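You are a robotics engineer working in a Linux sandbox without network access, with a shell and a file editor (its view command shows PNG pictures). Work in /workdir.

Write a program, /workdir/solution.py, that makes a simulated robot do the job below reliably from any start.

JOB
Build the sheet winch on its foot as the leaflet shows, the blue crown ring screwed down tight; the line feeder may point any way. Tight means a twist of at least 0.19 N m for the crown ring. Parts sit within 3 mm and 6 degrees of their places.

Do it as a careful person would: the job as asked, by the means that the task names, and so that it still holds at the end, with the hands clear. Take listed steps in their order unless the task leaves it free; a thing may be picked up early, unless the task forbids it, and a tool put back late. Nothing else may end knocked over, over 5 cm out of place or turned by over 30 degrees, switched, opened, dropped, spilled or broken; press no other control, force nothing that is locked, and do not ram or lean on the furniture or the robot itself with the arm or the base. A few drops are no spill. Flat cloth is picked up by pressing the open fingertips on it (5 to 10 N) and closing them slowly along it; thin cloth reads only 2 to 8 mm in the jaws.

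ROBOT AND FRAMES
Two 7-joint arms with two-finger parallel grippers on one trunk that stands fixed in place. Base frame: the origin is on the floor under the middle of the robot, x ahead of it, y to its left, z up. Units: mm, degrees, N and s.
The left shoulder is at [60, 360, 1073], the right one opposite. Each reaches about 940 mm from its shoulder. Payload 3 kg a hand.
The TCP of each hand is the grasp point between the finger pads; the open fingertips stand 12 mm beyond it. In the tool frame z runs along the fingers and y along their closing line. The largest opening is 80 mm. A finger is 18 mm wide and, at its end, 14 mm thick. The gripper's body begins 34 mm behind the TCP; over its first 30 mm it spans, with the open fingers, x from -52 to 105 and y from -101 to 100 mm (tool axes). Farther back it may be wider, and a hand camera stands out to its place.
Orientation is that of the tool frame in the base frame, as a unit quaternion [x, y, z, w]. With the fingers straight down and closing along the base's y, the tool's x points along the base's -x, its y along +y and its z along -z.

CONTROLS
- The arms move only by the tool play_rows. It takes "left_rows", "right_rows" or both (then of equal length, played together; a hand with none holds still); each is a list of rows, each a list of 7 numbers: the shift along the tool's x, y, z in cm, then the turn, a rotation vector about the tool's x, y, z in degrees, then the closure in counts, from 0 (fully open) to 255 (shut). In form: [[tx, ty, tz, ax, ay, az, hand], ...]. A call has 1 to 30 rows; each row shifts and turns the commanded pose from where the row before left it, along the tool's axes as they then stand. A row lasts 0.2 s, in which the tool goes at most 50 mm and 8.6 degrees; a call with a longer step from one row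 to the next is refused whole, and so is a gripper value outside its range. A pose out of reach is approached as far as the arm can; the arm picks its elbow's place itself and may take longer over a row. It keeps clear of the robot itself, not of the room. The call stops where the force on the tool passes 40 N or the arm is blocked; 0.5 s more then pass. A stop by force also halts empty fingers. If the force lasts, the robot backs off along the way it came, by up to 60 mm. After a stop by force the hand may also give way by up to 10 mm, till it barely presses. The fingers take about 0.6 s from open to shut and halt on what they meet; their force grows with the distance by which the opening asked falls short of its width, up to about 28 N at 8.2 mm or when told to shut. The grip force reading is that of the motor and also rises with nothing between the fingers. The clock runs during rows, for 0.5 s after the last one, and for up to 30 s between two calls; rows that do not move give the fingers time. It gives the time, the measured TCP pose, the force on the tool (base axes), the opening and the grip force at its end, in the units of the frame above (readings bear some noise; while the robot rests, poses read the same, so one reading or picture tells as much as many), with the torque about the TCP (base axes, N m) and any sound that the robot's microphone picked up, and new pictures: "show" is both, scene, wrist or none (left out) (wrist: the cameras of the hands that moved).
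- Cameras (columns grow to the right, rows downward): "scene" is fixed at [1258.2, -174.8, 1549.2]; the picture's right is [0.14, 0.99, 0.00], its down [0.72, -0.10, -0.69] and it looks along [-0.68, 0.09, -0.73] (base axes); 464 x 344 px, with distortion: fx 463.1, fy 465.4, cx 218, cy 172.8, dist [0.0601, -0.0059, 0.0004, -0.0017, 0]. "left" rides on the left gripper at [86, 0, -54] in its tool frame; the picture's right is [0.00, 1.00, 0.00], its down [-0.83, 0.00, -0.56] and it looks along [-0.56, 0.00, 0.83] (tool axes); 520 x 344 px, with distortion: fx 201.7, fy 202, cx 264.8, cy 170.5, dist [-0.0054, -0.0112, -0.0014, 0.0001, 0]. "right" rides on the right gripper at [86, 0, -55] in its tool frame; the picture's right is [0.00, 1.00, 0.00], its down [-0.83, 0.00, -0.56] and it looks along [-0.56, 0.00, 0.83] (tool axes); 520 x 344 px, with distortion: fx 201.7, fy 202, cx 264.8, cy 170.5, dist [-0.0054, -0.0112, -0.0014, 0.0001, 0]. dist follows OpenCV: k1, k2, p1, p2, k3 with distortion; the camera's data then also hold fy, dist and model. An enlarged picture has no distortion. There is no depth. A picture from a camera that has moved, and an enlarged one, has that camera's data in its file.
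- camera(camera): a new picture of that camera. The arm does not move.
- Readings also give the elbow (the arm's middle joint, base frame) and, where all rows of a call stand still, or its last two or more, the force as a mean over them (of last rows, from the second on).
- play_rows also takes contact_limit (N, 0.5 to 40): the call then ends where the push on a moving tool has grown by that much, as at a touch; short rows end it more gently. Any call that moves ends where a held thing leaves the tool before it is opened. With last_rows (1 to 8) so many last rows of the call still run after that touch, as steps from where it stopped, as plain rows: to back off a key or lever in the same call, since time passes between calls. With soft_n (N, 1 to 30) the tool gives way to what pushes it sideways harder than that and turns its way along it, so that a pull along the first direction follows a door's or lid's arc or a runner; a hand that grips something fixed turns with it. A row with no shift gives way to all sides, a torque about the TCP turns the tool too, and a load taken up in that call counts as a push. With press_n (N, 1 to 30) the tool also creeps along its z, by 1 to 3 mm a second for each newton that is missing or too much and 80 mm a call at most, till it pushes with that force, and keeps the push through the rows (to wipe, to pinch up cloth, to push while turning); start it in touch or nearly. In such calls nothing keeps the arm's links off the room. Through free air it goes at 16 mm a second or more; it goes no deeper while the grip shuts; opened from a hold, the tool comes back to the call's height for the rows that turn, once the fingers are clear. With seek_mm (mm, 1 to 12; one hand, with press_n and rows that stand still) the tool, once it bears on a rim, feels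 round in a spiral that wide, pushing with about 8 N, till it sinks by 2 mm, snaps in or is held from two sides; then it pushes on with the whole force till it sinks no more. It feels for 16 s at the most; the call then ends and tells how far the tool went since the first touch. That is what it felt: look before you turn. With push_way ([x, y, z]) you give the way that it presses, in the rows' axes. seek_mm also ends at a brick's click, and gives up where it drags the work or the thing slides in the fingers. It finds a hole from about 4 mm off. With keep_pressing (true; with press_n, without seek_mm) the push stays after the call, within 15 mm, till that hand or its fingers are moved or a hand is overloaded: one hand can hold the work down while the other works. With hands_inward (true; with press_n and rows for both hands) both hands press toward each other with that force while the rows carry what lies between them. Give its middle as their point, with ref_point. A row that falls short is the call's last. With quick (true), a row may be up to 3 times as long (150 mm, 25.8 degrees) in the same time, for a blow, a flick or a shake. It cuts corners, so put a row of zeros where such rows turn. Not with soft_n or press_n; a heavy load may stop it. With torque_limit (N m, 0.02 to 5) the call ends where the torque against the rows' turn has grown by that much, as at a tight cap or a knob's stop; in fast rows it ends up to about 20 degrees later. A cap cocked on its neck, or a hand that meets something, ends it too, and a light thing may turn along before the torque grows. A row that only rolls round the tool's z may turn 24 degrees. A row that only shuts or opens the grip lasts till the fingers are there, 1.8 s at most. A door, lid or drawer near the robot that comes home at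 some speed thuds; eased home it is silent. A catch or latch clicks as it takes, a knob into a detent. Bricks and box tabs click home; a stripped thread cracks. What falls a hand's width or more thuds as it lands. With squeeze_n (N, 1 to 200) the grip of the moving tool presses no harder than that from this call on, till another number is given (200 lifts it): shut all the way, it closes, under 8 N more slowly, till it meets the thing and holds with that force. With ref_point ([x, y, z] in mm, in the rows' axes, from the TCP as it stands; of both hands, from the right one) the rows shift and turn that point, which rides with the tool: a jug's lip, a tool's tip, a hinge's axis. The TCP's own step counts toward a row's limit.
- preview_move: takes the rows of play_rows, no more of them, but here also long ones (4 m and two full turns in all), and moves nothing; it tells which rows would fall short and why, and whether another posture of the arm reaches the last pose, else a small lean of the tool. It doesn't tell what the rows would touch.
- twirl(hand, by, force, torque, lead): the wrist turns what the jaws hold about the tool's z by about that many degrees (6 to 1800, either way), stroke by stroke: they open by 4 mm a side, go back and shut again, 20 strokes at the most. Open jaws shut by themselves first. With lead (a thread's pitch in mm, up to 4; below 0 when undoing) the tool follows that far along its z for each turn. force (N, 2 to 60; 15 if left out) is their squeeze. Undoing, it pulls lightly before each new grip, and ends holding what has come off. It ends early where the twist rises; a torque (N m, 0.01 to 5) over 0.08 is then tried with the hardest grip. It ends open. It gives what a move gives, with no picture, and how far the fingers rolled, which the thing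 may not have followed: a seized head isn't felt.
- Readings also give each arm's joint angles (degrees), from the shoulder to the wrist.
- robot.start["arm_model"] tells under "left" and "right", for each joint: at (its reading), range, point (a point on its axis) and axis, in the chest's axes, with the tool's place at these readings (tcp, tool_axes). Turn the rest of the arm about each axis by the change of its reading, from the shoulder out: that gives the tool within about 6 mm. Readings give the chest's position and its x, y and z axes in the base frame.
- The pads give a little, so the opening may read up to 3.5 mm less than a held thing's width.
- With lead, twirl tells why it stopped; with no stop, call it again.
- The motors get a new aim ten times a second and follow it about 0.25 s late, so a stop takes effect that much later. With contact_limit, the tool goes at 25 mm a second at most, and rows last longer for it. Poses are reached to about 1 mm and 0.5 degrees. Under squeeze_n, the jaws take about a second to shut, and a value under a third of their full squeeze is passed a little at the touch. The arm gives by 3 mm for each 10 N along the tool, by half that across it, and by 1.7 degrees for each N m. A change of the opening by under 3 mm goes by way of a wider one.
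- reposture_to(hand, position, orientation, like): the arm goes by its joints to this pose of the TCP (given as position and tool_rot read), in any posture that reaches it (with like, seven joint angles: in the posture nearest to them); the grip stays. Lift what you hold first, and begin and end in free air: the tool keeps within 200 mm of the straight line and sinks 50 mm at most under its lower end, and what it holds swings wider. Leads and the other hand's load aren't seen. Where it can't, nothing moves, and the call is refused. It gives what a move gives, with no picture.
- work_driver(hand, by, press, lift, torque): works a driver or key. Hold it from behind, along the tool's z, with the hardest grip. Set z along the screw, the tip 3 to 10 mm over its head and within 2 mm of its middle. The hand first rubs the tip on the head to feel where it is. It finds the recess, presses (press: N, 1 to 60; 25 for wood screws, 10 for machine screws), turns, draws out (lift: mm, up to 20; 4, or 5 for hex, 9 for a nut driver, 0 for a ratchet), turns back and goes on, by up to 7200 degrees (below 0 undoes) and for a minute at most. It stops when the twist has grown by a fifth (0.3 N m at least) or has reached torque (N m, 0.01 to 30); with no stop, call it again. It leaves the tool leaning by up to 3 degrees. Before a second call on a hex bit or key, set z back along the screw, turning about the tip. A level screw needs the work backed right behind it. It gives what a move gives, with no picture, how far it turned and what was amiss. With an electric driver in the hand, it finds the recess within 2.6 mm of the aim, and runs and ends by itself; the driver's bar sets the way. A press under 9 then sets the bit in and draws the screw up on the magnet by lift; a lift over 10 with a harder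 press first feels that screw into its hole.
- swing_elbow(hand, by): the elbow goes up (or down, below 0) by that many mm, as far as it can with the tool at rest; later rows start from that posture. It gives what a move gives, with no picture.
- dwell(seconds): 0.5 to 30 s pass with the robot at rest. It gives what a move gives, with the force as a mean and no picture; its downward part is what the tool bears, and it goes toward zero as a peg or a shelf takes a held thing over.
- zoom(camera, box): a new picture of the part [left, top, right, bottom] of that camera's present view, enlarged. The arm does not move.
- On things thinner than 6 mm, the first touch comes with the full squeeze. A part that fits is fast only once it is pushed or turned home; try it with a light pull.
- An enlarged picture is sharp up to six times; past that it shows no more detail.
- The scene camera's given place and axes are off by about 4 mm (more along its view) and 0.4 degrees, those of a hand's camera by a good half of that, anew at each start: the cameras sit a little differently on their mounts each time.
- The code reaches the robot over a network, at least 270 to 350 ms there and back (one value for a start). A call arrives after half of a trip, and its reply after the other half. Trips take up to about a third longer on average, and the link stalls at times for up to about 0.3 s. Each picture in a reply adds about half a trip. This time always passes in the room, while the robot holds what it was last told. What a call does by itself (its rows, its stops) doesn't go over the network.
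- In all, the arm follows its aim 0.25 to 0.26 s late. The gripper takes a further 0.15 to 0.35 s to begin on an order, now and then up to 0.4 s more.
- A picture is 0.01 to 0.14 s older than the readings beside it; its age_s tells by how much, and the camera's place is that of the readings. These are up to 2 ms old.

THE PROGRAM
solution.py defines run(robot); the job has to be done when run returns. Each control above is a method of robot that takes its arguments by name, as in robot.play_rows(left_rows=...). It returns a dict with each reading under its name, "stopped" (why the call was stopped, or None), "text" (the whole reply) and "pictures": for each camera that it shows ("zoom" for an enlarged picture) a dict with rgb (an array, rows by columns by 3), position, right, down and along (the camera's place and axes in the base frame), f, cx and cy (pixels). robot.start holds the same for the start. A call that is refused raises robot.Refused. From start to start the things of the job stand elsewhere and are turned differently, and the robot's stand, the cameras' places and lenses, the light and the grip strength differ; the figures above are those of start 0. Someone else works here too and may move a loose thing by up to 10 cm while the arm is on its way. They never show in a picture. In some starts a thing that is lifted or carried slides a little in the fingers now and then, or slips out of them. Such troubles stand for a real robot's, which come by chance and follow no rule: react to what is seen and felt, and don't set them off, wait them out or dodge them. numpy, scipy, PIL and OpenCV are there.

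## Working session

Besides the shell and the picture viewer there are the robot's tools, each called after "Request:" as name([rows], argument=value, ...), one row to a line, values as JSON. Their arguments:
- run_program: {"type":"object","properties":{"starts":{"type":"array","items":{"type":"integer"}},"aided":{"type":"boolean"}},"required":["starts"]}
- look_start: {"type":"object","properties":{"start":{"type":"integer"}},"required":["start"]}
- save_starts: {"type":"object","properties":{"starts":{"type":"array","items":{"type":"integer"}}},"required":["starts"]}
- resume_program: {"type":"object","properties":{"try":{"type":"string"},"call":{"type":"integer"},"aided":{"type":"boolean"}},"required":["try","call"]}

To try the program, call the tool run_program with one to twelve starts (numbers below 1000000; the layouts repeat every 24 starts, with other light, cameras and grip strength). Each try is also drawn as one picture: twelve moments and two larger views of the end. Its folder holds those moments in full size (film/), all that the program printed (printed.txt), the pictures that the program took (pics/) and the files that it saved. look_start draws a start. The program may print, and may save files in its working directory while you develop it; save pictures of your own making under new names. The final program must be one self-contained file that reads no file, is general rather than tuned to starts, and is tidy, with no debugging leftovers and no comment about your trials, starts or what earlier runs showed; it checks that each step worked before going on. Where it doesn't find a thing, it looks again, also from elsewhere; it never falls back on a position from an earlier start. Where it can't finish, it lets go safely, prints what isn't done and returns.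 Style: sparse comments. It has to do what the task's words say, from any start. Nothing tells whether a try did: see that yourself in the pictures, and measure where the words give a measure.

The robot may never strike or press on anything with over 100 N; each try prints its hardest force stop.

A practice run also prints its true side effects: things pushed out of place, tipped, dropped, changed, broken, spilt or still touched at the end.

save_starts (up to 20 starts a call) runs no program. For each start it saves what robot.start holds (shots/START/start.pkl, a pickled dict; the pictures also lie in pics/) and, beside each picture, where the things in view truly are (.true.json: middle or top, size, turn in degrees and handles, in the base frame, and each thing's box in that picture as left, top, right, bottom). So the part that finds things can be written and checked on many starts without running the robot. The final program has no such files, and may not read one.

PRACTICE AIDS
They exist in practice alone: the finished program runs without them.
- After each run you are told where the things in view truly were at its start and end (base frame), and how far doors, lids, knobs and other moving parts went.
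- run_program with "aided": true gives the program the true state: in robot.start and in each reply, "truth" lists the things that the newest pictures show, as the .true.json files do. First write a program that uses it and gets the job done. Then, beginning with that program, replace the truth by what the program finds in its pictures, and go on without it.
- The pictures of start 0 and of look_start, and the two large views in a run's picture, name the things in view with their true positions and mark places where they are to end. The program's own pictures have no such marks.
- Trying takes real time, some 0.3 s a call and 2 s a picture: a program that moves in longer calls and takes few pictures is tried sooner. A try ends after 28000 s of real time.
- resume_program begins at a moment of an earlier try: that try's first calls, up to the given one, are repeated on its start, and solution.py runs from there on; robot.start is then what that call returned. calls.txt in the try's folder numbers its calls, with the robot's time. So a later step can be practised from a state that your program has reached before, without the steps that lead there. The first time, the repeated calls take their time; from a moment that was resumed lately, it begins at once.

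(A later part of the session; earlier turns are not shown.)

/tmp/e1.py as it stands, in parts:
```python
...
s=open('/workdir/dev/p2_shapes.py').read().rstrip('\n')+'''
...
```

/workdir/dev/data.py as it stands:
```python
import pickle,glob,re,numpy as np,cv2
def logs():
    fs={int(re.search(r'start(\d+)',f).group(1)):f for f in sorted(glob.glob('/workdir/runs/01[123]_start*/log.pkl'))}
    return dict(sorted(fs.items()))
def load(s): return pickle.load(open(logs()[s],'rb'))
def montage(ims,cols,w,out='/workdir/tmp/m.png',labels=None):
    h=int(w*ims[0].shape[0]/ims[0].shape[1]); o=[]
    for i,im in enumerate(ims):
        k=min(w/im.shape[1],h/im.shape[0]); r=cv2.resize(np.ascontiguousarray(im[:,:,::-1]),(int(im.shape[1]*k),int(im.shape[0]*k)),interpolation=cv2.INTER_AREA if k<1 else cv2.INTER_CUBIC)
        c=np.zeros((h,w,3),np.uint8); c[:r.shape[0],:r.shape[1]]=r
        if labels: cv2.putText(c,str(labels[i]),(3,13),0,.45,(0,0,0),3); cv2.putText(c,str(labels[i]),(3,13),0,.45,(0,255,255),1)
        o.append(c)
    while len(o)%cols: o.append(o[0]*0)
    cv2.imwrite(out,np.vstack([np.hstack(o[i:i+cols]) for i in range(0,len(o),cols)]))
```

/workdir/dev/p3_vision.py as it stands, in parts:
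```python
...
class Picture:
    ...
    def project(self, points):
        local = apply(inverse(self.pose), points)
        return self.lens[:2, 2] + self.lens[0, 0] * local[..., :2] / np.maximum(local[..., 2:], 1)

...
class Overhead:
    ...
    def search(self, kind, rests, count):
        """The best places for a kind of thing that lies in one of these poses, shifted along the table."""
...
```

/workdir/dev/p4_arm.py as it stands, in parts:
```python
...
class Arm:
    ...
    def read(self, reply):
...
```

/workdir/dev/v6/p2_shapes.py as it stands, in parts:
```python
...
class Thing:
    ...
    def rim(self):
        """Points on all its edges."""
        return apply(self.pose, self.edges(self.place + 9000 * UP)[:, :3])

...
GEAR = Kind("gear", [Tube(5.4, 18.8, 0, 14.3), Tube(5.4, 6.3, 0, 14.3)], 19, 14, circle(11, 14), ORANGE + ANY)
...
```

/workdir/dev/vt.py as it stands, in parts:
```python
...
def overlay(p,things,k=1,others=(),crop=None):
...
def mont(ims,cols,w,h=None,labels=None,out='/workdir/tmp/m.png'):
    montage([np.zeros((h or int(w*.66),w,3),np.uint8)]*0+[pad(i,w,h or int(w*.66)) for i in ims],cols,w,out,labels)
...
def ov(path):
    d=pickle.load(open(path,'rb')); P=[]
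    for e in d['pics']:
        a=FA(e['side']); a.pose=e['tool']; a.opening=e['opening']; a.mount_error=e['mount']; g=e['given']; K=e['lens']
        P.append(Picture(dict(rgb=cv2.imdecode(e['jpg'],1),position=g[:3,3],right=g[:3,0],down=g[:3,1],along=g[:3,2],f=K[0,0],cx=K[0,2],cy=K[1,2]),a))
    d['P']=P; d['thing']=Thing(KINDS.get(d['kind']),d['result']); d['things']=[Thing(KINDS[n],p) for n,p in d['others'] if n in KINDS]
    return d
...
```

```bash
cd /workdir && sed -n 280,300p dev/p6_job.py; cat dev/debug.py; cat dev/vt.py | head -80; ls; ls runs* 2>/dev/null | tail -40; pkill -f mem.log; nproc; free -g
```

```text
        sag = 3 * norm(unit(picture.pose[:3, 3] - before.centre)[:2]) if before.kind is PIN else 3
        slid = max((refine(Thing(before.kind, pivot @ turn("y", pitch) @ inverse(pivot) @ before.pose), [picture],
                           [0.6, 0.3, sag, 1 + yaw, 3.5, yaw], self.things(), pivot, 14) for pitch in pitches),
                   key=lambda fit: fit.match)
        if slid.match > seen.match + (0.07 if len(pitches) == 1 else 0.12):
            seen = slid
        if seen.match < 0.15:
            return np.inf
        arm.held = Thing(seen.kind, inverse(picture.tool) @ seen.pose)
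        return norm(apply(seen.pose @ inverse(before.pose), before.rim()) - before.rim()).max()

    def hover(self, arm, goal):
        """Brings the held part over its goal. Returns the pose that it is to get, and the height at which to let go."""
        for _ in range(3):
            costs, (drop,) = goal.costs(arm, arm.held.kind, [arm.grip()], self.things(), 1.5 if goal.entry else 5)
            if np.isinf(costs).all():
                raise Trouble(f"the {arm.held.kind.name} cannot reach its place as it is held")
            pose = goal.poses[costs.argmin()]
            over = shifted(pose @ arm.grip().tool, (goal.entry + 18) * UP)
            if norm((over - arm.pose)[:3, 3]) > 15 or np.abs(over - arm.pose)[:3, :3].max() > 0.15:
                self.travel(arm, over)


# ======== development wrapper (not part of the final program)
import time as _time, traceback as _tb, pickle as _pk, os as _os, json as _json
np.set_printoptions(precision=1, suppress=True, linewidth=220)
_D = dict(n=0, t=0.0, depth=0, log=open("log.txt", "w", buffering=1), jl=open("joints.txt", "w", buffering=1), ov=0, troubles=-1, msgs=[], truth=[], t0=_time.time())


def _log(*a):
    print("%6.1f #%-4d" % (_D["t"], _D["n"]) + " " * _D["depth"], *a, file=_D["log"])


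def _fmt(v):
    if isinstance(v, Thing):
        return "%s@%s tilt%.0f m%.2f" % (v.kind.name, v.place, slant(v.pose), v.match)
    if isinstance(v, Arm):
        return v.side
    if isinstance(v, Kind):
        return v.name
    if isinstance(v, Pick):
        return "pick(%s w%.0f play%.0f %s c%.0f)" % (v.arm.side, v.grip.width, v.grip.play, _fmt(v.tool), v.cost)
    if isinstance(v, Grip):
        return "grip(w%.0f)" % v.width
    if isinstance(v, np.ndarray) and v.shape == (4, 4):
        return "%s%s" % (v[:3, 3], Rotation.from_matrix(DOWN @ v[:3, :3]).as_euler("ZXY", degrees=True).round() * [-1, 1, 1])
    if isinstance(v, (float, np.floating)):
        return "%.2f" % v
    if isinstance(v, (list, tuple)) and len(v) < 5:
        return "(" + ", ".join(_fmt(x) for x in v) + ")"
    if isinstance(v, (int, str, bool, np.bool_, type(None))):
        return str(v)
    return type(v).__name__


def _truth():
    return " ".join("%s%s t%s" % (t["name"].split()[-1][:4], [round(c) for c in t.get("centre", [])], t.get("tilt")) for t in _D["truth"]
                    if t.get("tilt") and t["name"] != "leaflet")


class _Robot:
    def __init__(self, robot):
        self._r, self.start, self.Refused = robot, robot.start, robot.Refused

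    def __getattr__(self, name):
        f = getattr(self._r, name)

        def call(**k):
            try:
                r = f(**k)
            except self.Refused as e:
                _log("REFUSED", name, str(e)[:300], {a: np.round(b, 1).tolist() if isinstance(b, list) else b for a, b in k.items() if not a.endswith("_rows")})
                raise
            _D["n"] += 1
            _D["t"] = r.get("time", _D["t"])
            if r.get("truth"):
                _D["truth"] = r["truth"]
            side = "left" if "left_rows" in k or k.get("hand") == "left" else "right"
            if side + "_elbow" in r and name != "zoom":
                T = frame(r[side + "_position"], Rotation.from_quat(r[side + "_tool_rot"]).as_matrix())
                sh = np.array([60, 360 if side == "left" else -360, 0]); w = (T[:3, 3] - 230 * T[:3, 2] - sh)[:2]; e = (np.array(r[side + "_elbow"]) - sh)[:2]
                print("%6.1f #%d" % (_D["t"], _D["n"]), side[0], name[0], _fmt(T), np.array(r[side + "_joint angles"]).round(), np.array(r[side + "_elbow"]).round(),
                      "off %.0f" % ((w[0] * e[1] - w[1] * e[0]) / norm(w)), file=_D["jl"])
            opts = {a: b for a, b in k.items() if not a.endswith("_rows")}
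            if name != "zoom" and (name != "reposture_to" and set(opts) - {"contact_limit"} or r.get("stopped") or "sound" in r.get("text", "")):
                extra = [l for l in r["text"].split("\n") if not l.startswith(("left", "right", "chest", "time", "truth"))]
                _log("·", name[:5], side[0], opts, "p", r.get(side + "_position"), "F", r.get(side + "_wrist_force"), "o", r.get(side + "_opening"),
                     "STOP " + r["stopped"][:40] if r.get("stopped") else "", " | ".join(extra)[:400])
            return r
        return call


def _wrap(cls, name):
    f = getattr(cls, name)

    def g(self, *a, **k):
        _log(">", name, ", ".join(_fmt(x) for x in a), k or "")
        if name == "recover":
            _D["troubles"] += 1
        _D["depth"] += 1
        t0 = _time.process_time()
        try:
            r = f(self, *a, **k)
        except Exception as e:
            if e is not _D.get("last"):
                _D["last"] = e
                _log("!!", name, repr(e), "truth:", _truth())
                _D["msgs"].append("%d:%s" % (len(self.built), str(e)[-45:]))
            raise
        finally:
            _D["depth"] -= 1
        if r is not None or _time.process_time() - t0 > 3:
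            _log("<", name, _fmt(r), "cpu%.0f" % (_time.process_time() - t0))
        if name == "survey":
            _log("rss", __import__("resource").getrusage(0).ru_maxrss // 1024)
            _log("seen", " ".join("%s(%.0f,%.0f t%.0f m%.0f)" % (t.kind.name.split()[-1][:4], *t.place[:2], slant(t.pose), 100 * t.match) for t in self.around + self.loose))
        return r
    setattr(cls, name, g)


def _overlay(p, thing, others):
    im = np.ascontiguousarray(p.rgb[:, :, ::-1]).copy()
    o = Outline(p, thing, [thing, p.hand, *others])
    for (u, v), w in zip(p.project(apply(thing.pose, o.points)), norm(o.pattern)):
        cv2.circle(im, (int(u * 4), int(v * 4)), 4, (255, 0, 255) if w > .5 else (255, 255, 0), -1, cv2.LINE_AA, 2)
    return im


_refine = refine


def refine(thing, pictures, spread, others=(), about=None, rounds=10):
    r = _refine(thing, pictures, spread, others, about, rounds)
    if 0 < len(pictures) <= 4 and r.kind is not FEEDER_RING and not _D.get('quiet'):
        _D["ov"] += 1
        _log("~ ov%03d" % _D["ov"], _fmt(r), "moved", r.place - thing.place)
        cv2.imwrite("ov%03d.jpg" % _D["ov"], _overlay(pictures[0], r, others))
        with open("ov%03d.pkl" % _D["ov"], "wb") as f:
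            _pk.dump(dict(pics=[dict(jpg=cv2.imencode(".png", p.rgb)[1], given=p.given, lens=p.lens, tool=p.tool, mount=p.arm.mount_error, opening=p.arm.opening, side=p.arm.side)
                                for p in pictures], kind=thing.kind.name, start=thing.pose, result=r.pose, spread=spread, about=about,
                          others=[(t.kind.name, t.pose) for t in others], truth=_D["truth"]), f)
    return r


for _n in [n for n in vars(Builder) if not n.startswith("_") and n not in
           ("things", "other", "park", "use", "seat", "free_spots", "run", "view", "travel", "routes", "routes_aside", "find_upright", "find_surroundings", "release", "missing", "fixture", "in_place", "find_shaft", "look_over", "face", "inset")]:
    if callable(getattr(Builder, _n)):
        _wrap(Builder, _n)


_creep, _fingers = Arm.creep, Arm.fingers


def _c(self, pose, limit):
    r = _creep(self, pose, limit)
    _log("creep to", pose[:3, 3], "err", self.pose[:3, 3] - pose[:3, 3], rotation_vector(self.pose[:3, :3] @ pose[:3, :3].T), "lag", self.pose[:3, 3] - self.aim[:3, 3], "F", self.force)
    return r


def _f(self, width, **k):
    r = _fingers(self, width, **k)
    _log("fingers", width, "->", self.opening, _fmt(self.pose), "F", self.force)
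    return r


Arm.creep, Arm.fingers = _c, _f
_calibrate = calibrate


def calibrate(arm, *a):
    r = _calibrate(arm, *a)
    _log("cal", arm.side, _fmt(r), arm.mount_error[:3, 3], rotation_vector(arm.mount_error[:3, :3]) * 10,
         [round(float(o.score(o.picture.pads.pose[None])[0] / o.weight), 2) for o in [Outline(p, p.pads) for p in a[2]]])
    return r


_FAULTS = _json.load(open("/workdir/dev/fault.json")) if _os.path.exists("/workdir/dev/fault.json") else {}
_take, _hunt, _newness = Builder.take, hunt, newness


def _dump(p):
    return dict(jpg=cv2.imencode(".png", p.rgb)[1], given=p.given, lens=p.lens, tool=p.tool, mount=p.arm.mount_error, opening=p.arm.opening, side=p.arm.side)


def hunt(kind, spot, views, news, others):
    t0 = _time.process_time()
    _D["quiet"] = True
    r = _hunt(kind, spot, views, news, others)
    _D["quiet"] = False
    _D["ov"] += 1
    _log("hunt ov%03d" % _D["ov"], kind.name, spot, "->", _fmt(r), r and r.centre, "cpu%.0f" % (_time.process_time() - t0), "truth:", _truth())
    if r:
        cv2.imwrite("ov%03d.jpg" % _D["ov"], _overlay(views[0], r, others))
    with open("ov%03d.pkl" % _D["ov"], "wb") as f:
        near = [p for p in news if p.covers(spot[None])[0]]
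        _pk.dump(dict(pics=[_dump(p) for p in views], news=[dict(_dump(p), field=p.field(0).astype(np.float16)) for p in near], kind=kind.name, spot=spot, start=frame(spot),
                      result=r.pose if r else frame(spot), others=[(t.kind.name, t.pose) for t in others], truth=_D["truth"]), f)
    return r


def newness(spots, news):
    r = _newness(spots, news)
    _log("newness", spots[r.argmax()], "%.2f" % r.max())
    return r


def _faulty_take(self, part, pick):
    _take(self, part, pick)
    step = str(len(self.built))
    if step in _D["faults"] and part.kind is STEPS[len(self.built)][0]:
        todo, arm = _D["faults"][step], pick.arm
        share, tilt, z = todo.pop(0)
        if not todo:
            del _D["faults"][step]
        tool = raised(arm.aim, z)
        tool[:2, 3] += share * (self.foot.place - tool[:3, 3])[:2]
        if tilt:
            tools = tool_pose(tool[:3, 3], grid(circling(18), [0], [arm.angles(tool)[2] + tilt]))
            c = stand_costs(arm, tools, [Grip(np.eye(4), 60)], self.things())[:, 0]
            tool = tools[(c + np.random.default_rng(int(_D["t"])).uniform(0, 6, len(c))).argmin()]
        _log("FAULT", part.kind.name, share, tool[:3, 3])
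        self.travel(arm, tool)
        arm.fingers(min(arm.opening + 12, 80))
        arm.fingers(0)
        raise Trouble("injected drop")


Builder.take = _faulty_take


class _Enough(Exception):
    pass


_advance = Builder.advance


def _limited(self):
    if len(self.built) >= _D["faults"].get("stop", 99):
        raise _Enough()
    odd = [p for p in self.loose if p.kind is STEPS[len(self.built)][0] and p not in self.first_things]
    if odd and _D["faults"].pop("shove", 0):
        self.handled = odd[0]
        self.shove(odd[0])
        raise Trouble("injected shove")
    return _advance(self)


Builder.advance = _limited
_recover = Builder.recover


def _bounded(self):
    _D.setdefault("rec", []).append(len(self.built))
    if _D["rec"].count(len(self.built)) > _D["faults"].get("tries", 6):
        raise _Enough()
    return _recover(self)


Builder.recover = _bounded


def run(robot):
    key = _os.getcwd().split("start")[-1].strip("/")
    _D["faults"] = _FAULTS.get(key, {})
    _log("key", key, _os.getcwd())
    for name in _D["faults"].get("first", [])[::-1]:
        STEPS.insert(0, STEPS.pop([s[0] for s in STEPS].index(globals()[name])))
    b = Builder(_Robot(robot))
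    try:
        b.run()
        if b.tight and _D["faults"].get("torque"):
            arm, grip = b.active, GRIPS[CROWN][1]
            seats = arm.foot.pose @ frame(CROWN_HOME * UP) @ SPINS
            tool = seats[stand_costs(arm, seats, [grip], b.things(b.built[-1])).argmin()] @ grip.tool
            arm.fingers(64)
            b.travel(arm, shifted(tool, 35 * UP))
            for gap in (20, 5, 0):
                arm.creep(shifted(tool, gap * UP), 6)
            arm.look(b.built[-1].rim())
            arm.fingers(0)
            for _ in range(8):
                stop = arm.play([arm.aim @ turn("z", 0.25)] * 3, squeeze_n=200)
                _log("TORQUE", arm.reply[arm.side + "_torque"], arm.angles(arm.pose), arm.opening, stop)
                if abs(arm.reply[arm.side + "_torque"][2]) > 0.25:
                    break
            arm.fingers(70)
            arm.look(b.built[-1].rim())
            arm.go(shifted(arm.aim, 60 * UP))
    except _Enough:
        pass
    except Exception:
        _log(_tb.format_exc())
        print(_tb.format_exc()[-300:])
    _log("end; real %.0f s, cpu %.0f s" % (_time.time() - _D["t0"], _time.process_time()))
    print("MB", __import__("resource").getrusage(0).ru_maxrss // 1024, "built", len(b.built), "tight", b.tight, "t", _D["t"], _D["msgs"])
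import sys,time; sys.path.insert(0,'/workdir/dev')
from data import *
for f in ('p1_base','p2_shapes','p3_vision'): exec(compile(open('/workdir/dev/%s.py'%f).read(),f,'exec'))
np.set_printoptions(precision=2,suppress=True,linewidth=200)
class FA:
    def __init__(s,side): s.side=side; s.mount_error=np.eye(4); s.opening=80; s.closure=0; s.pose=np.eye(4); s.held=None
def pics(L,key,arms):
    out=[]
    for e in L[key]:
        a=arms[e['side']]; a.pose=e['pose']; a.opening=e['opening']; out.append(Picture(e['pic'],a))
    return out
def overlay(p,things,k=1,others=(),crop=None):
    im=cv2.resize(np.ascontiguousarray(p.rgb),None,fx=k,fy=k,interpolation=cv2.INTER_CUBIC); allp=[]
    for t in things:
        o=Outline(p,t,[t,p.hand]+[x for x in others if x is not t]); uv=(p.project(apply(t.pose,o.points))+.5)*k-.5
        for (u,v),w in zip(uv,norm(o.pattern)): cv2.circle(im,(int(u*4),int(v*4)),4,(255,0,255) if w>.5 else (0,255,255),-1,cv2.LINE_AA,2)
        allp.append(uv)
    if crop:
        uv=np.vstack(allp)
        if len(uv):
            lo=np.maximum(uv.min(0)-crop,0).astype(int); hi=(uv.max(0)+crop).astype(int); im=im[lo[1]:hi[1],lo[0]:hi[0]]
    return im
def mont(ims,cols,w,h=None,labels=None,out='/workdir/tmp/m.png'):
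    montage([np.zeros((h or int(w*.66),w,3),np.uint8)]*0+[pad(i,w,h or int(w*.66)) for i in ims],cols,w,out,labels)
def pad(im,w,h):
    k=min(w/im.shape[1],h/im.shape[0]); r=cv2.resize(im,(max(1,int(im.shape[1]*k)),max(1,int(im.shape[0]*k))),interpolation=cv2.INTER_AREA if k<1 else cv2.INTER_CUBIC)
    o=np.zeros((h,w,3),np.uint8); o[:r.shape[0],:r.shape[1]]=r; return o
def cal_all(starts=None,show=False):
    out={}
    for s in starts or logs():
        L=load(s); arms={k:FA(k) for k in('right','left')}; P=pics(L,'calib',arms)
        for k,a in arms.items():
            ps=[p for p in P if p.arm is a]
            f=calibrate(a,Thing(FOOT,frame([*(L['foot'][:2] if s!=6 else (610,150)),TABLE])@turn('z',90.*(s in(5,10,15)))),ps)
            if show: print(s,k[0],len(ps),f.place[:2],rotation_vector(f.pose[:3,:3])[2].round(1),round(f.match,2),a.mount_error[:3,3],rotation_vector(a.mount_error[:3,:3]))
            out[s,k]=(a.mount_error,f.pose)
    pickle.dump(out,open('/workdir/tmp/cal.pkl','wb')); return out
def loaded(s):
    C=pickle.load(open('/workdir/tmp/cal.pkl','rb')); L=load(s); arms={k:FA(k) for k in('right','left')}
    for k in arms: arms[k].mount_error=C[s,k][0]; arms[k].foot=Thing(FOOT,C[s,k][1])
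    return L,arms
def circ(r,z,x=0,y=0,n=48):
    a=np.linspace(0,2*np.pi,n,endpoint=False); o=np.c_[np.cos(a),np.sin(a),0*a]
    return np.array([x,y,z])+r*o, np.c_[-o[:,1],o[:,0],0*a], o
def line(a,b,o,n=20):
    p=np.linspace(a,b,n+2)[1:-1]; return p,np.tile(unit(np.array(b,float)-a),(n,1)),np.tile(np.array(o,float),(n,1))
def scan(views,edge,da=np.arange(-3,3.01,.1),db=np.arange(-4,4.01,.25),way2=UP,top=2):
    """views: (picture, thing). returns peaks of (d_out, d_z, score)"""
    P,T,O=edge; G=grid(da,db); S=np.zeros(len(G)); n=0
    for p,t in views:
        W=apply(t.pose,P); eye=p.pose[:3,3]; ok=p.covers(W)&~hidden(W+2.5*unit(eye-W),eye,[t,p.hand])
        if ok.sum()<3: continue
        pat=edge_pattern(p.project(apply(t.pose,P+T))-p.project(W))[ok]
        Q=P[ok][None]+G[:,0,None,None]*O[ok][None]+G[:,1,None,None]*np.array(way2)
        S+=sample(p.field(0),p.project(apply(t.pose,Q.reshape(-1,3))).reshape(len(G),-1,2)).reshape(len(G),-1)@pat.ravel(); n+=ok.sum()
    S=(S/max(n,1)).reshape(len(da),len(db)).astype(np.float32); pk=np.flatnonzero((S==cv2.dilate(S,np.ones((5,5)))).ravel()); pk=pk[np.argsort(-S.ravel()[pk])][:top]
    return ' | '.join('%+.2f %+.2f (%.2f)'%(*G[i],S.ravel()[i]) for i in pk)
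NAMES={'gear pin':PIN,'winch gear':GEAR,'roller cage':CAGE,'thrust ring':THRUST,'bearing spacer':SPACER,'winch drum':DRUM,'tailing jaw':JAW,'drive shaft':SHAFT,'crown ring':CROWN,'winch parts block':BLOCK,'pump housing':PUMP,'line feeder':FEEDER}
def truths(L):
    T={}
    for t in L['start']['truth']+L['truth']:
        if not any(n==t['name'] and norm(np.array(c)-t['centre'])<6 for n,c in T): T[t['name'],tuple(t['centre'])]=t
    return list(T.values())
def true_thing(t):
    k=NAMES[t['name']]; return Thing(k,frame([*t['centre'][:2],729 if k is SHAFT else TABLE])@turn('z',float(t['yaw'])))
KINDS={k.name:k for k in (PIN,GEAR,THRUST,CAGE,SPACER,DRUM,JAW,FEEDER,SHAFT,CROWN,FOOT,BLOCK,PUMP,LEAFLET)}
def ov(path):
    d=pickle.load(open(path,'rb')); P=[]
    for e in d['pics']:
        a=FA(e['side']); a.pose=e['tool']; a.opening=e['opening']; a.mount_error=e['mount']; g=e['given']; K=e['lens']
        P.append(Picture(dict(rgb=cv2.imdecode(e['jpg'],1),position=g[:3,3],right=g[:3,0],down=g[:3,1],along=g[:3,2],f=K[0,0],cx=K[0,2],cy=K[1,2]),a))
    d['P']=P; d['thing']=Thing(KINDS.get(d['kind']),d['result']); d['things']=[Thing(KINDS[n],p) for n,p in d['others'] if n in KINDS]
    return d
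def hv(path):
    d=ov(path); N=[]
    for e in d['news']:
        a=FA(e['side']); a.opening=e['opening']; a.mount_error=e['mount']; g=e['given']; K=e['lens']
        p=Picture(dict(rgb=cv2.imdecode(e['jpg'],1),position=g[:3,3],right=g[:3,0],down=g[:3,1],along=g[:3,2],f=K[0,0],cx=K[0,2],cy=K[1,2]),a); p.mask=(norm(e['field'].astype(np.float32))/np.maximum(norm(p.field(0)),1e-6))[...,None].clip(0,1).astype(np.float16); p=copy(p); N.append(p)
    d['N']=N; return d
def around(p,t,show=True,k=3,m=20,others=()):
dev
joints.txt
log.txt
pics
runs
shots
solution.py
start0
tmp
024_start29
024_start30
024_start31
024_start32
024_start33
024_start34
024_start35
025_start39
025_start40
025_start41
025_start42
025_start43
025_start48
025_start49
025_start50
025_start53
025_start55
025_start58
025_start59
026_start39
026_start42
026_start48
026_start49
026_start50
026_start53
026_start55
026_start58
026_start59
027_start72
027_start75
027_start77
027_start78
027_start81
027_start82
027_start83
027_start85
027_start86
027_start88
027_start89
027_start91
2
               total        used        free      shared  buff/cache   available
Mem:               3           0           3           0           0           3
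Swap:              0           0           0
```

```bash
cd /workdir; cat dev/ed.py dev/lg.sh; cat dev/t29.py; cat dev/t39.py
```

```text
def sub(f,a,b,n=1):
    f='/workdir/dev/'+{'1':'p1_base','2':'p2_shapes','3':'p3_vision','4':'p4_arm','5':'p5_plan','6':'p6_job'}.get(f,f)+'.py'
    s=open(f).read(); assert a in s,(f,a); open(f,'w').write(s.replace(a,b) if n==0 else s.replace(a,b,n))
def between(f,a,b,new):
    f='/workdir/dev/'+{'1':'p1_base','2':'p2_shapes','3':'p3_vision','4':'p4_arm','5':'p5_plan','6':'p6_job'}.get(f,f)+'.py'
    s=open(f).read(); i=s.index(a); j=s.index(b,i+1) if b else len(s); open(f,'w').write(s[:i]+new+s[j:])
#!/bin/bash
# lg.sh run [pattern] [width] [from_t] [to_t]: compact log
grep -E "^ *[0-9.]+ #" /workdir/runs/$1/log.txt | awk -v a=${4:-0} -v b=${5:-99999} '$1>=a && $1<=b' | grep -E "${2:-.}" | sed -E 's/ +/ /g; s/\[ /[/g; s/ #[0-9]+ / /; s/\.[0-9]//' | cut -c1-${3:-200}
exec(open('/workdir/dev/vt.py').read())
import glob
ims=[];lab=[]
for a in sys.argv[1:]:
    r,n=a.split(':'); d=ov('/workdir/runs/%s/ov%03d.pkl'%(r,int(n))); p=d['P'][0]; t=d['thing']; s=Thing(t.kind,d['start'])
    uv=p.project(np.vstack([s.rim(),t.rim()])); lo=np.maximum(uv.min(0)-25,0).astype(int); hi=(uv.max(0)+25).astype(int); k=3
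    for th in ([],[s],[t]):
        ims.append(overlay(p,th,k)[k*lo[1]:k*hi[1],k*lo[0]:k*hi[0]]); lab.append(a)
mont(ims,6,300,330,lab)
import re,glob,collections,numpy as np
S=collections.defaultdict(list); T=collections.defaultdict(list)
for f in sorted(glob.glob('/workdir/runs/02[1-9]_start*/log.txt')):
    L=open(f).read().split('\n')
    s=[l for l in L if ' seen ' in l][:1]
    for l in s:
        for n,x,y,t,m in re.findall(r'(\w+)\((-?\d+),(-?\d+) t(\d+) m(\d+)\)',l): S[n].append(int(m))
        print(f.split('/')[3],re.findall(r'(?:leaf|bloc|hous)\(.*?\)',l)) if 'leaf(' in l and int(re.search(r'leaf\(.*?m(\d+)',l).group(1))<50 else 0
    for i,l in enumerate(L):
        m=re.search(r'> take (.*?)@',l)
        if m:
            for k in L[i:i+12]:
                q=re.search(r'~ ov\d+ (.*?)@.* m(\d\.\d+)',k)
                if q: T[q.group(1)].append(round(100*float(q.group(2)))); break
for D in (S,T):
    for k,v in D.items(): print(k,len(v),np.percentile(v,[0,5,20,50,100]))
```

```bash
cd /workdir && sed -n 268,281p dev/p6_job.py; for s in 72 81 86; do bash dev/lg.sh 027_start$s 'seated|!!|recover|count_in' 170 | head -20; echo; done; cat > dev/t44.py <<'E'
import re,glob,collections,numpy as np
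S=collections.defaultdict(list)
for f in sorted(glob.glob('/workdir/runs/02[3-9]_start*/log.txt')):
    L=open(f).read().split('\n')
    for i,l in enumerate(L):
        m=re.search(r'> seated (.*?)@\[(.*?)\]',l)
        if m:
            rec='match' in l
            for k in L[i+1:i+12]:
                q=re.search(r'~ ov(\d+) (.*?)@.* m(-?\d\.\d+) moved \[(.*?)\]',k)
                if q: S[m.group(1),rec].append((round(100*float(q.group(3))),float(q.group(4).split()[2]),f.split('/')[3]+':'+q.group(1)))
                if '< seated' in k: break
for k,v in sorted(S.items()): print(k,len(v),np.percentile([x[0] for x in v],[0,5,20,50,100]),np.percentile([x[1] for x in v],[0,5,50,95,100]), sorted(v)[-4:] if k[1] else '')
E
python dev/t44.py
```

```text
        arm.held = Thing(part.kind, shifted(held, [0, inverse(grip.tool)[1, 3] - held[1, 3], 0]))
        arm.expect(arm.move(shifted(arm.aim, 30 * way), 8))

    def look_in_hand(self, arm):
        """Measures how the part sits between the fingers. Returns how far its edges have moved."""
        picture = arm.look(apply(arm.pose, arm.held.rim()), 15)
        before = Thing(arm.held.kind, picture.tool @ arm.held.pose)
        pivot = frame(apply(picture.tool, 5 * UP[None])[0]) @ turn("z", arm.angles(arm.pose)[0])
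        yaw = float(before.kind is FEEDER or before.lying)
        seen = refine(before, [picture], [0.6, 0.3, 0.5, 0.5, 0.7, yaw], self.things(), pivot)
        pitches = np.arange(-40.0, 41, 10) if seen.match < 0.3 and before.kind is not PIN else [0.0]
        # How far a pin has sunk cannot be seen from straight above.
        sag = 3 * norm(unit(picture.pose[:3, 3] - before.centre)[:2]) if before.kind is PIN else 3
        slid = max((refine(Thing(before.kind, pivot @ turn("y", pitch) @ inverse(pivot) @ before.pose), [picture],
 0 > recover 
 106 < recover None cpu9
 146 > seated gear pin@[573.7 49.5 737. ] tilt0 m0.00 
 152 < seated True cpu0
 152 > count_in gear pin@[573.7 49.5 737. ] tilt0 m0.00 
 191 > seated gear pin@[647.7 49.6 737. ] tilt0 m0.00 
 197 < seated True cpu0
 197 > count_in gear pin@[647.7 49.6 737. ] tilt0 m0.00 
 219 !! hover Trouble('the left arm stopped: stopped in row 2 (left hand): the held thing left the tool; the commanded pose is now the measured one') truth: feed[614, -16
 219 > recover 
 220 > seated gear@[573. 50.6 747. ] tilt0 m0.00 {'match': 0.4}
 233 < seated True cpu0
 233 > count_in gear@[573. 50.6 747. ] tilt0 m0.00 
 313 > seated gear@[647. 50.6 747. ] tilt0 m0.00 
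 319 < seated True cpu0
 319 > count_in gear@[647. 50.6 747. ] tilt0 m0.00 
 353 > seated thrust ring@[610.7 49.6 766. ] tilt0 m0.00 
 358 < seated True cpu0
 358 > count_in thrust ring@[610.7 49.6 766. ] tilt0 m0.00 
 389 > seated roller cage@[610.7 49.6 774. ] tilt0 m0.00 

 0 > recover 
 107 < recover None cpu11
 156 !! set_aside Trouble('the line feeder is not where it was set down') truth: feed[416, 21, 742] t90
 156 > recover 
 158 > seated gear pin@[573.6 51.8 737. ] tilt0 m0.00 {'match': 0.4}
 174 < seated False cpu0
 239 < recover None cpu8
 277 > seated gear pin@[572.3 50.9 737. ] tilt0 m0.00 
 284 < seated True cpu0
 284 > count_in gear pin@[572.3 50.9 737. ] tilt0 m0.00 
 325 > seated gear pin@[647.6 51.9 737. ] tilt0 m0.00 
 332 < seated True cpu0
 332 > count_in gear pin@[647.6 51.9 737. ] tilt0 m0.00 
 368 > seated gear@[573.6 51.8 747. ] tilt0 m0.00 
 374 < seated True cpu0
 374 > count_in gear@[573.6 51.8 747. ] tilt0 m0.00 
 390 !! take Trouble('the fingers met something on their way to the gear') truth: feed[416, 21, 742] t90
 390 > recover 
 391 > seated gear@[646.3 50.9 747. ] tilt0 m0.00 {'match': 0.4}
 397 < seated True cpu0

 0 > recover 
 111 < recover None cpu9
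 140 !! lower Trouble('the gear pin slipped out') truth: feed[727, 247, 730] t20
 140 > recover 
 141 > seated gear pin@[622. 100. 737.] tilt0 m0.00 {'match': 0.4}
 148 < seated True cpu0
 148 > count_in gear pin@[622. 100. 737.] tilt0 m0.00 
 225 > seated gear pin@[696. 100. 737.] tilt0 m0.00 
 232 < seated True cpu0
 232 > count_in gear pin@[696. 100. 737.] tilt0 m0.00 
 270 > seated gear@[622. 100. 747.] tilt0 m0.00 
 276 < seated True cpu0
 276 > count_in gear@[622. 100. 747.] tilt0 m0.00 
 296 !! hover Trouble('the left arm stopped: stopped in row 6 (left hand): the held thing left the tool; the commanded pose is now the measured one') truth: pin[623, 99, 
 296 > recover 
 389 > seated gear@[696. 100. 747.] tilt0 m0.00 
 396 < seated True cpu0
 396 > count_in gear@[696. 100. 747.] tilt0 m0.00 
 426 > seated thrust ring@[659. 100. 766.] tilt0 m0.00 
 431 < seated True cpu0

('bearing spacer', False) 25 [57.  59.4 64.  67.  72. ] [-1.2  -0.9  -0.6  -0.22  0.3 ] 
('bearing spacer', True) 3 [28.  28.3 29.2 31.  31. ] [-6.   -5.92 -5.2  -4.12 -4.  ] [(28, -4.0, '026_start42:042'), (31, -6.0, '026_start42:040'), (31, -5.2, '026_start42:041')]
('crown ring', False) 40 [57. 58. 64. 67. 72.] [-1.5  -0.51  0.1   0.8   0.9 ] 
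('crown ring', True) 6 [ 4.   4.5  6.   8.  10. ] [-6.    -5.3    0.4    2.625  2.8  ] [(7, -3.2, '024_start31:054'), (9, 2.8, '024_start35:113'), (10, -6.0, '024_start35:112'), (10, -1.2, '024_start31:055')]
('drive shaft', False) 24 [40.   42.15 46.8  63.5  74.  ] [-0.5 -0.4  0.2  0.7  1.2] 
('drive shaft', True) 78 [ 3.    9.85 12.   16.   28.  ] [-4.8   -4.515 -1.4    1.86   6.   ] [(25, -1.0, '024_start32:078'), (25, -0.3, '026_start48:007'), (26, -1.5, '024_start24:060'), (28, -0.9, '024_start32:084')]
('drum', False) 31 [38.  43.5 46.  49.  59. ] [-1.7  -1.05  0.1   1.25  1.8 ] 
('drum', True) 6 [2. 2. 2. 3. 4.] [-4.2  -3.65 -1.45 -0.7  -0.6 ] [(3, -1.9, '025_start55:006'), (3, -0.6, '025_start55:007'), (4, -4.2, '026_start55:007'), (4, -2.0, '026_start55:006')]
('gear', False) 59 [30.  31.  34.6 40.  59. ] [-1.1  -0.92  0.3   2.1   2.6 ] 
('gear', True) 18 [17.   17.85 21.4  25.5  44.  ] [0.    0.935 1.85  2.4   2.4  ] [(35, 2.0, '023_start7:041'), (39, 1.8, '027_start72:013'), (42, 1.5, '027_start81:038'), (44, 1.4, '027_start72:014')]
('gear pin', False) 85 [ 6.  50.  69.6 76.  84. ] [-5.8  -0.98  0.    1.08  1.8 ] 
('gear pin', True) 86 [ 4.  6.  7. 10. 78.] [-6.    -4.25  -1.65   4.375  6.   ] [(25, 4.9, '023_start16:086'), (28, 1.2, '023_start0:007'), (74, -0.2, '026_start42:016'), (78, 0.9, '027_start86:007')]
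('line feeder', False) 23 [47.  47.1 51.  56.  64. ] [-1.3  -0.74  0.8   1.9   2.1 ] 
('roller cage', False) 50 [51. 51. 54. 56. 63.] [-0.8   -0.8   -0.2    0.355  0.5  ] 
('roller cage', True) 12 [ 2.   2.   5.   7.5 16. ] [-6.   -6.   -4.85  2.32  4.3 ] [(12, -1.2, '027_start85:039'), (13, 0.6, '027_start85:040'), (13, 0.7, '027_start85:038'), (16, -4.7, '027_start82:034')]
('tailing jaw', False) 29 [49.  50.8 54.6 58.  62. ] [-2.7  -1.92  0.2   0.82  1.4 ] 
('tailing jaw', True) 12 [ 5.    5.55  6.    7.5  12.  ] [-6.   -6.   -6.   -2.41  1.  ] [(8, -6.0, '026_start58:011'), (8, -5.2, '024_start28:051'), (9, -5.9, '026_start58:009'), (12, -6.0, '024_start28:049')]
('thrust ring', False) 26 [62.  64.5 69.  71.  77. ] [-0.2    0.025  0.7    1.475  2.   ] 
('thrust ring', True) 3 [ 8.   8.4  9.6 12.  21. ] [-6. -6. -6. -6. -6.] [(8, -6.0, '023_start8:043'), (12, -6.0, '023_start8:042'), (21, -6.0, '023_start8:044')]
```

```bash
cd /workdir && cat > dev/t45.py <<'E'
exec(open('/workdir/dev/vt.py').read())
import re,glob
rows=[]
for f in sorted(glob.glob('/workdir/runs/02[3-9]_start*/log.txt')):
    L=open(f).read().split('\n')
    for i,l in enumerate(L):
        if '> seated gear@' in l:
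            for k in L[i+1:i+12]:
                q=re.search(r'~ ov(\d+) (.*?)@.* m(-?\d\.\d+) moved \[(.*?)\]',k)
                if q: rows.append((f.split('/')[3],int(q.group(1)),'match' in l,float(q.group(3))))
                if '< seated' in k: break
import os
rows=[r for r in rows if os.path.exists('/workdir/runs/%s/ov%03d.pkl'%r[:2])]
print(len(rows),sum(r[2] for r in rows))
pickle.dump(rows,open('/workdir/tmp/gearrows.pkl','wb'))
ims=[];lab=[]
sel=[r for r in rows if r[2]][-8:]+[r for r in rows if not r[2]][::5][:8]
for r,n,rec,m in sel:
    d=ov('/workdir/runs/%s/ov%03d.pkl'%(r,n)); p=d['P'][0]; s=Thing(GEAR,d['start'])
    uv=p.project(s.rim()); lo=np.maximum(uv.min(0)-25,0).astype(int); hi=(uv.max(0)+25).astype(int); k=2
    ims.append(overlay(p,[],k)[k*lo[1]:k*hi[1],k*lo[0]:k*hi[0]]); lab.append('%s:%d %s %.2f'%(r[-7:],n,rec,m))
mont(ims,4,340,280,lab)
E
python dev/t45.py
```

```text
77 18
```

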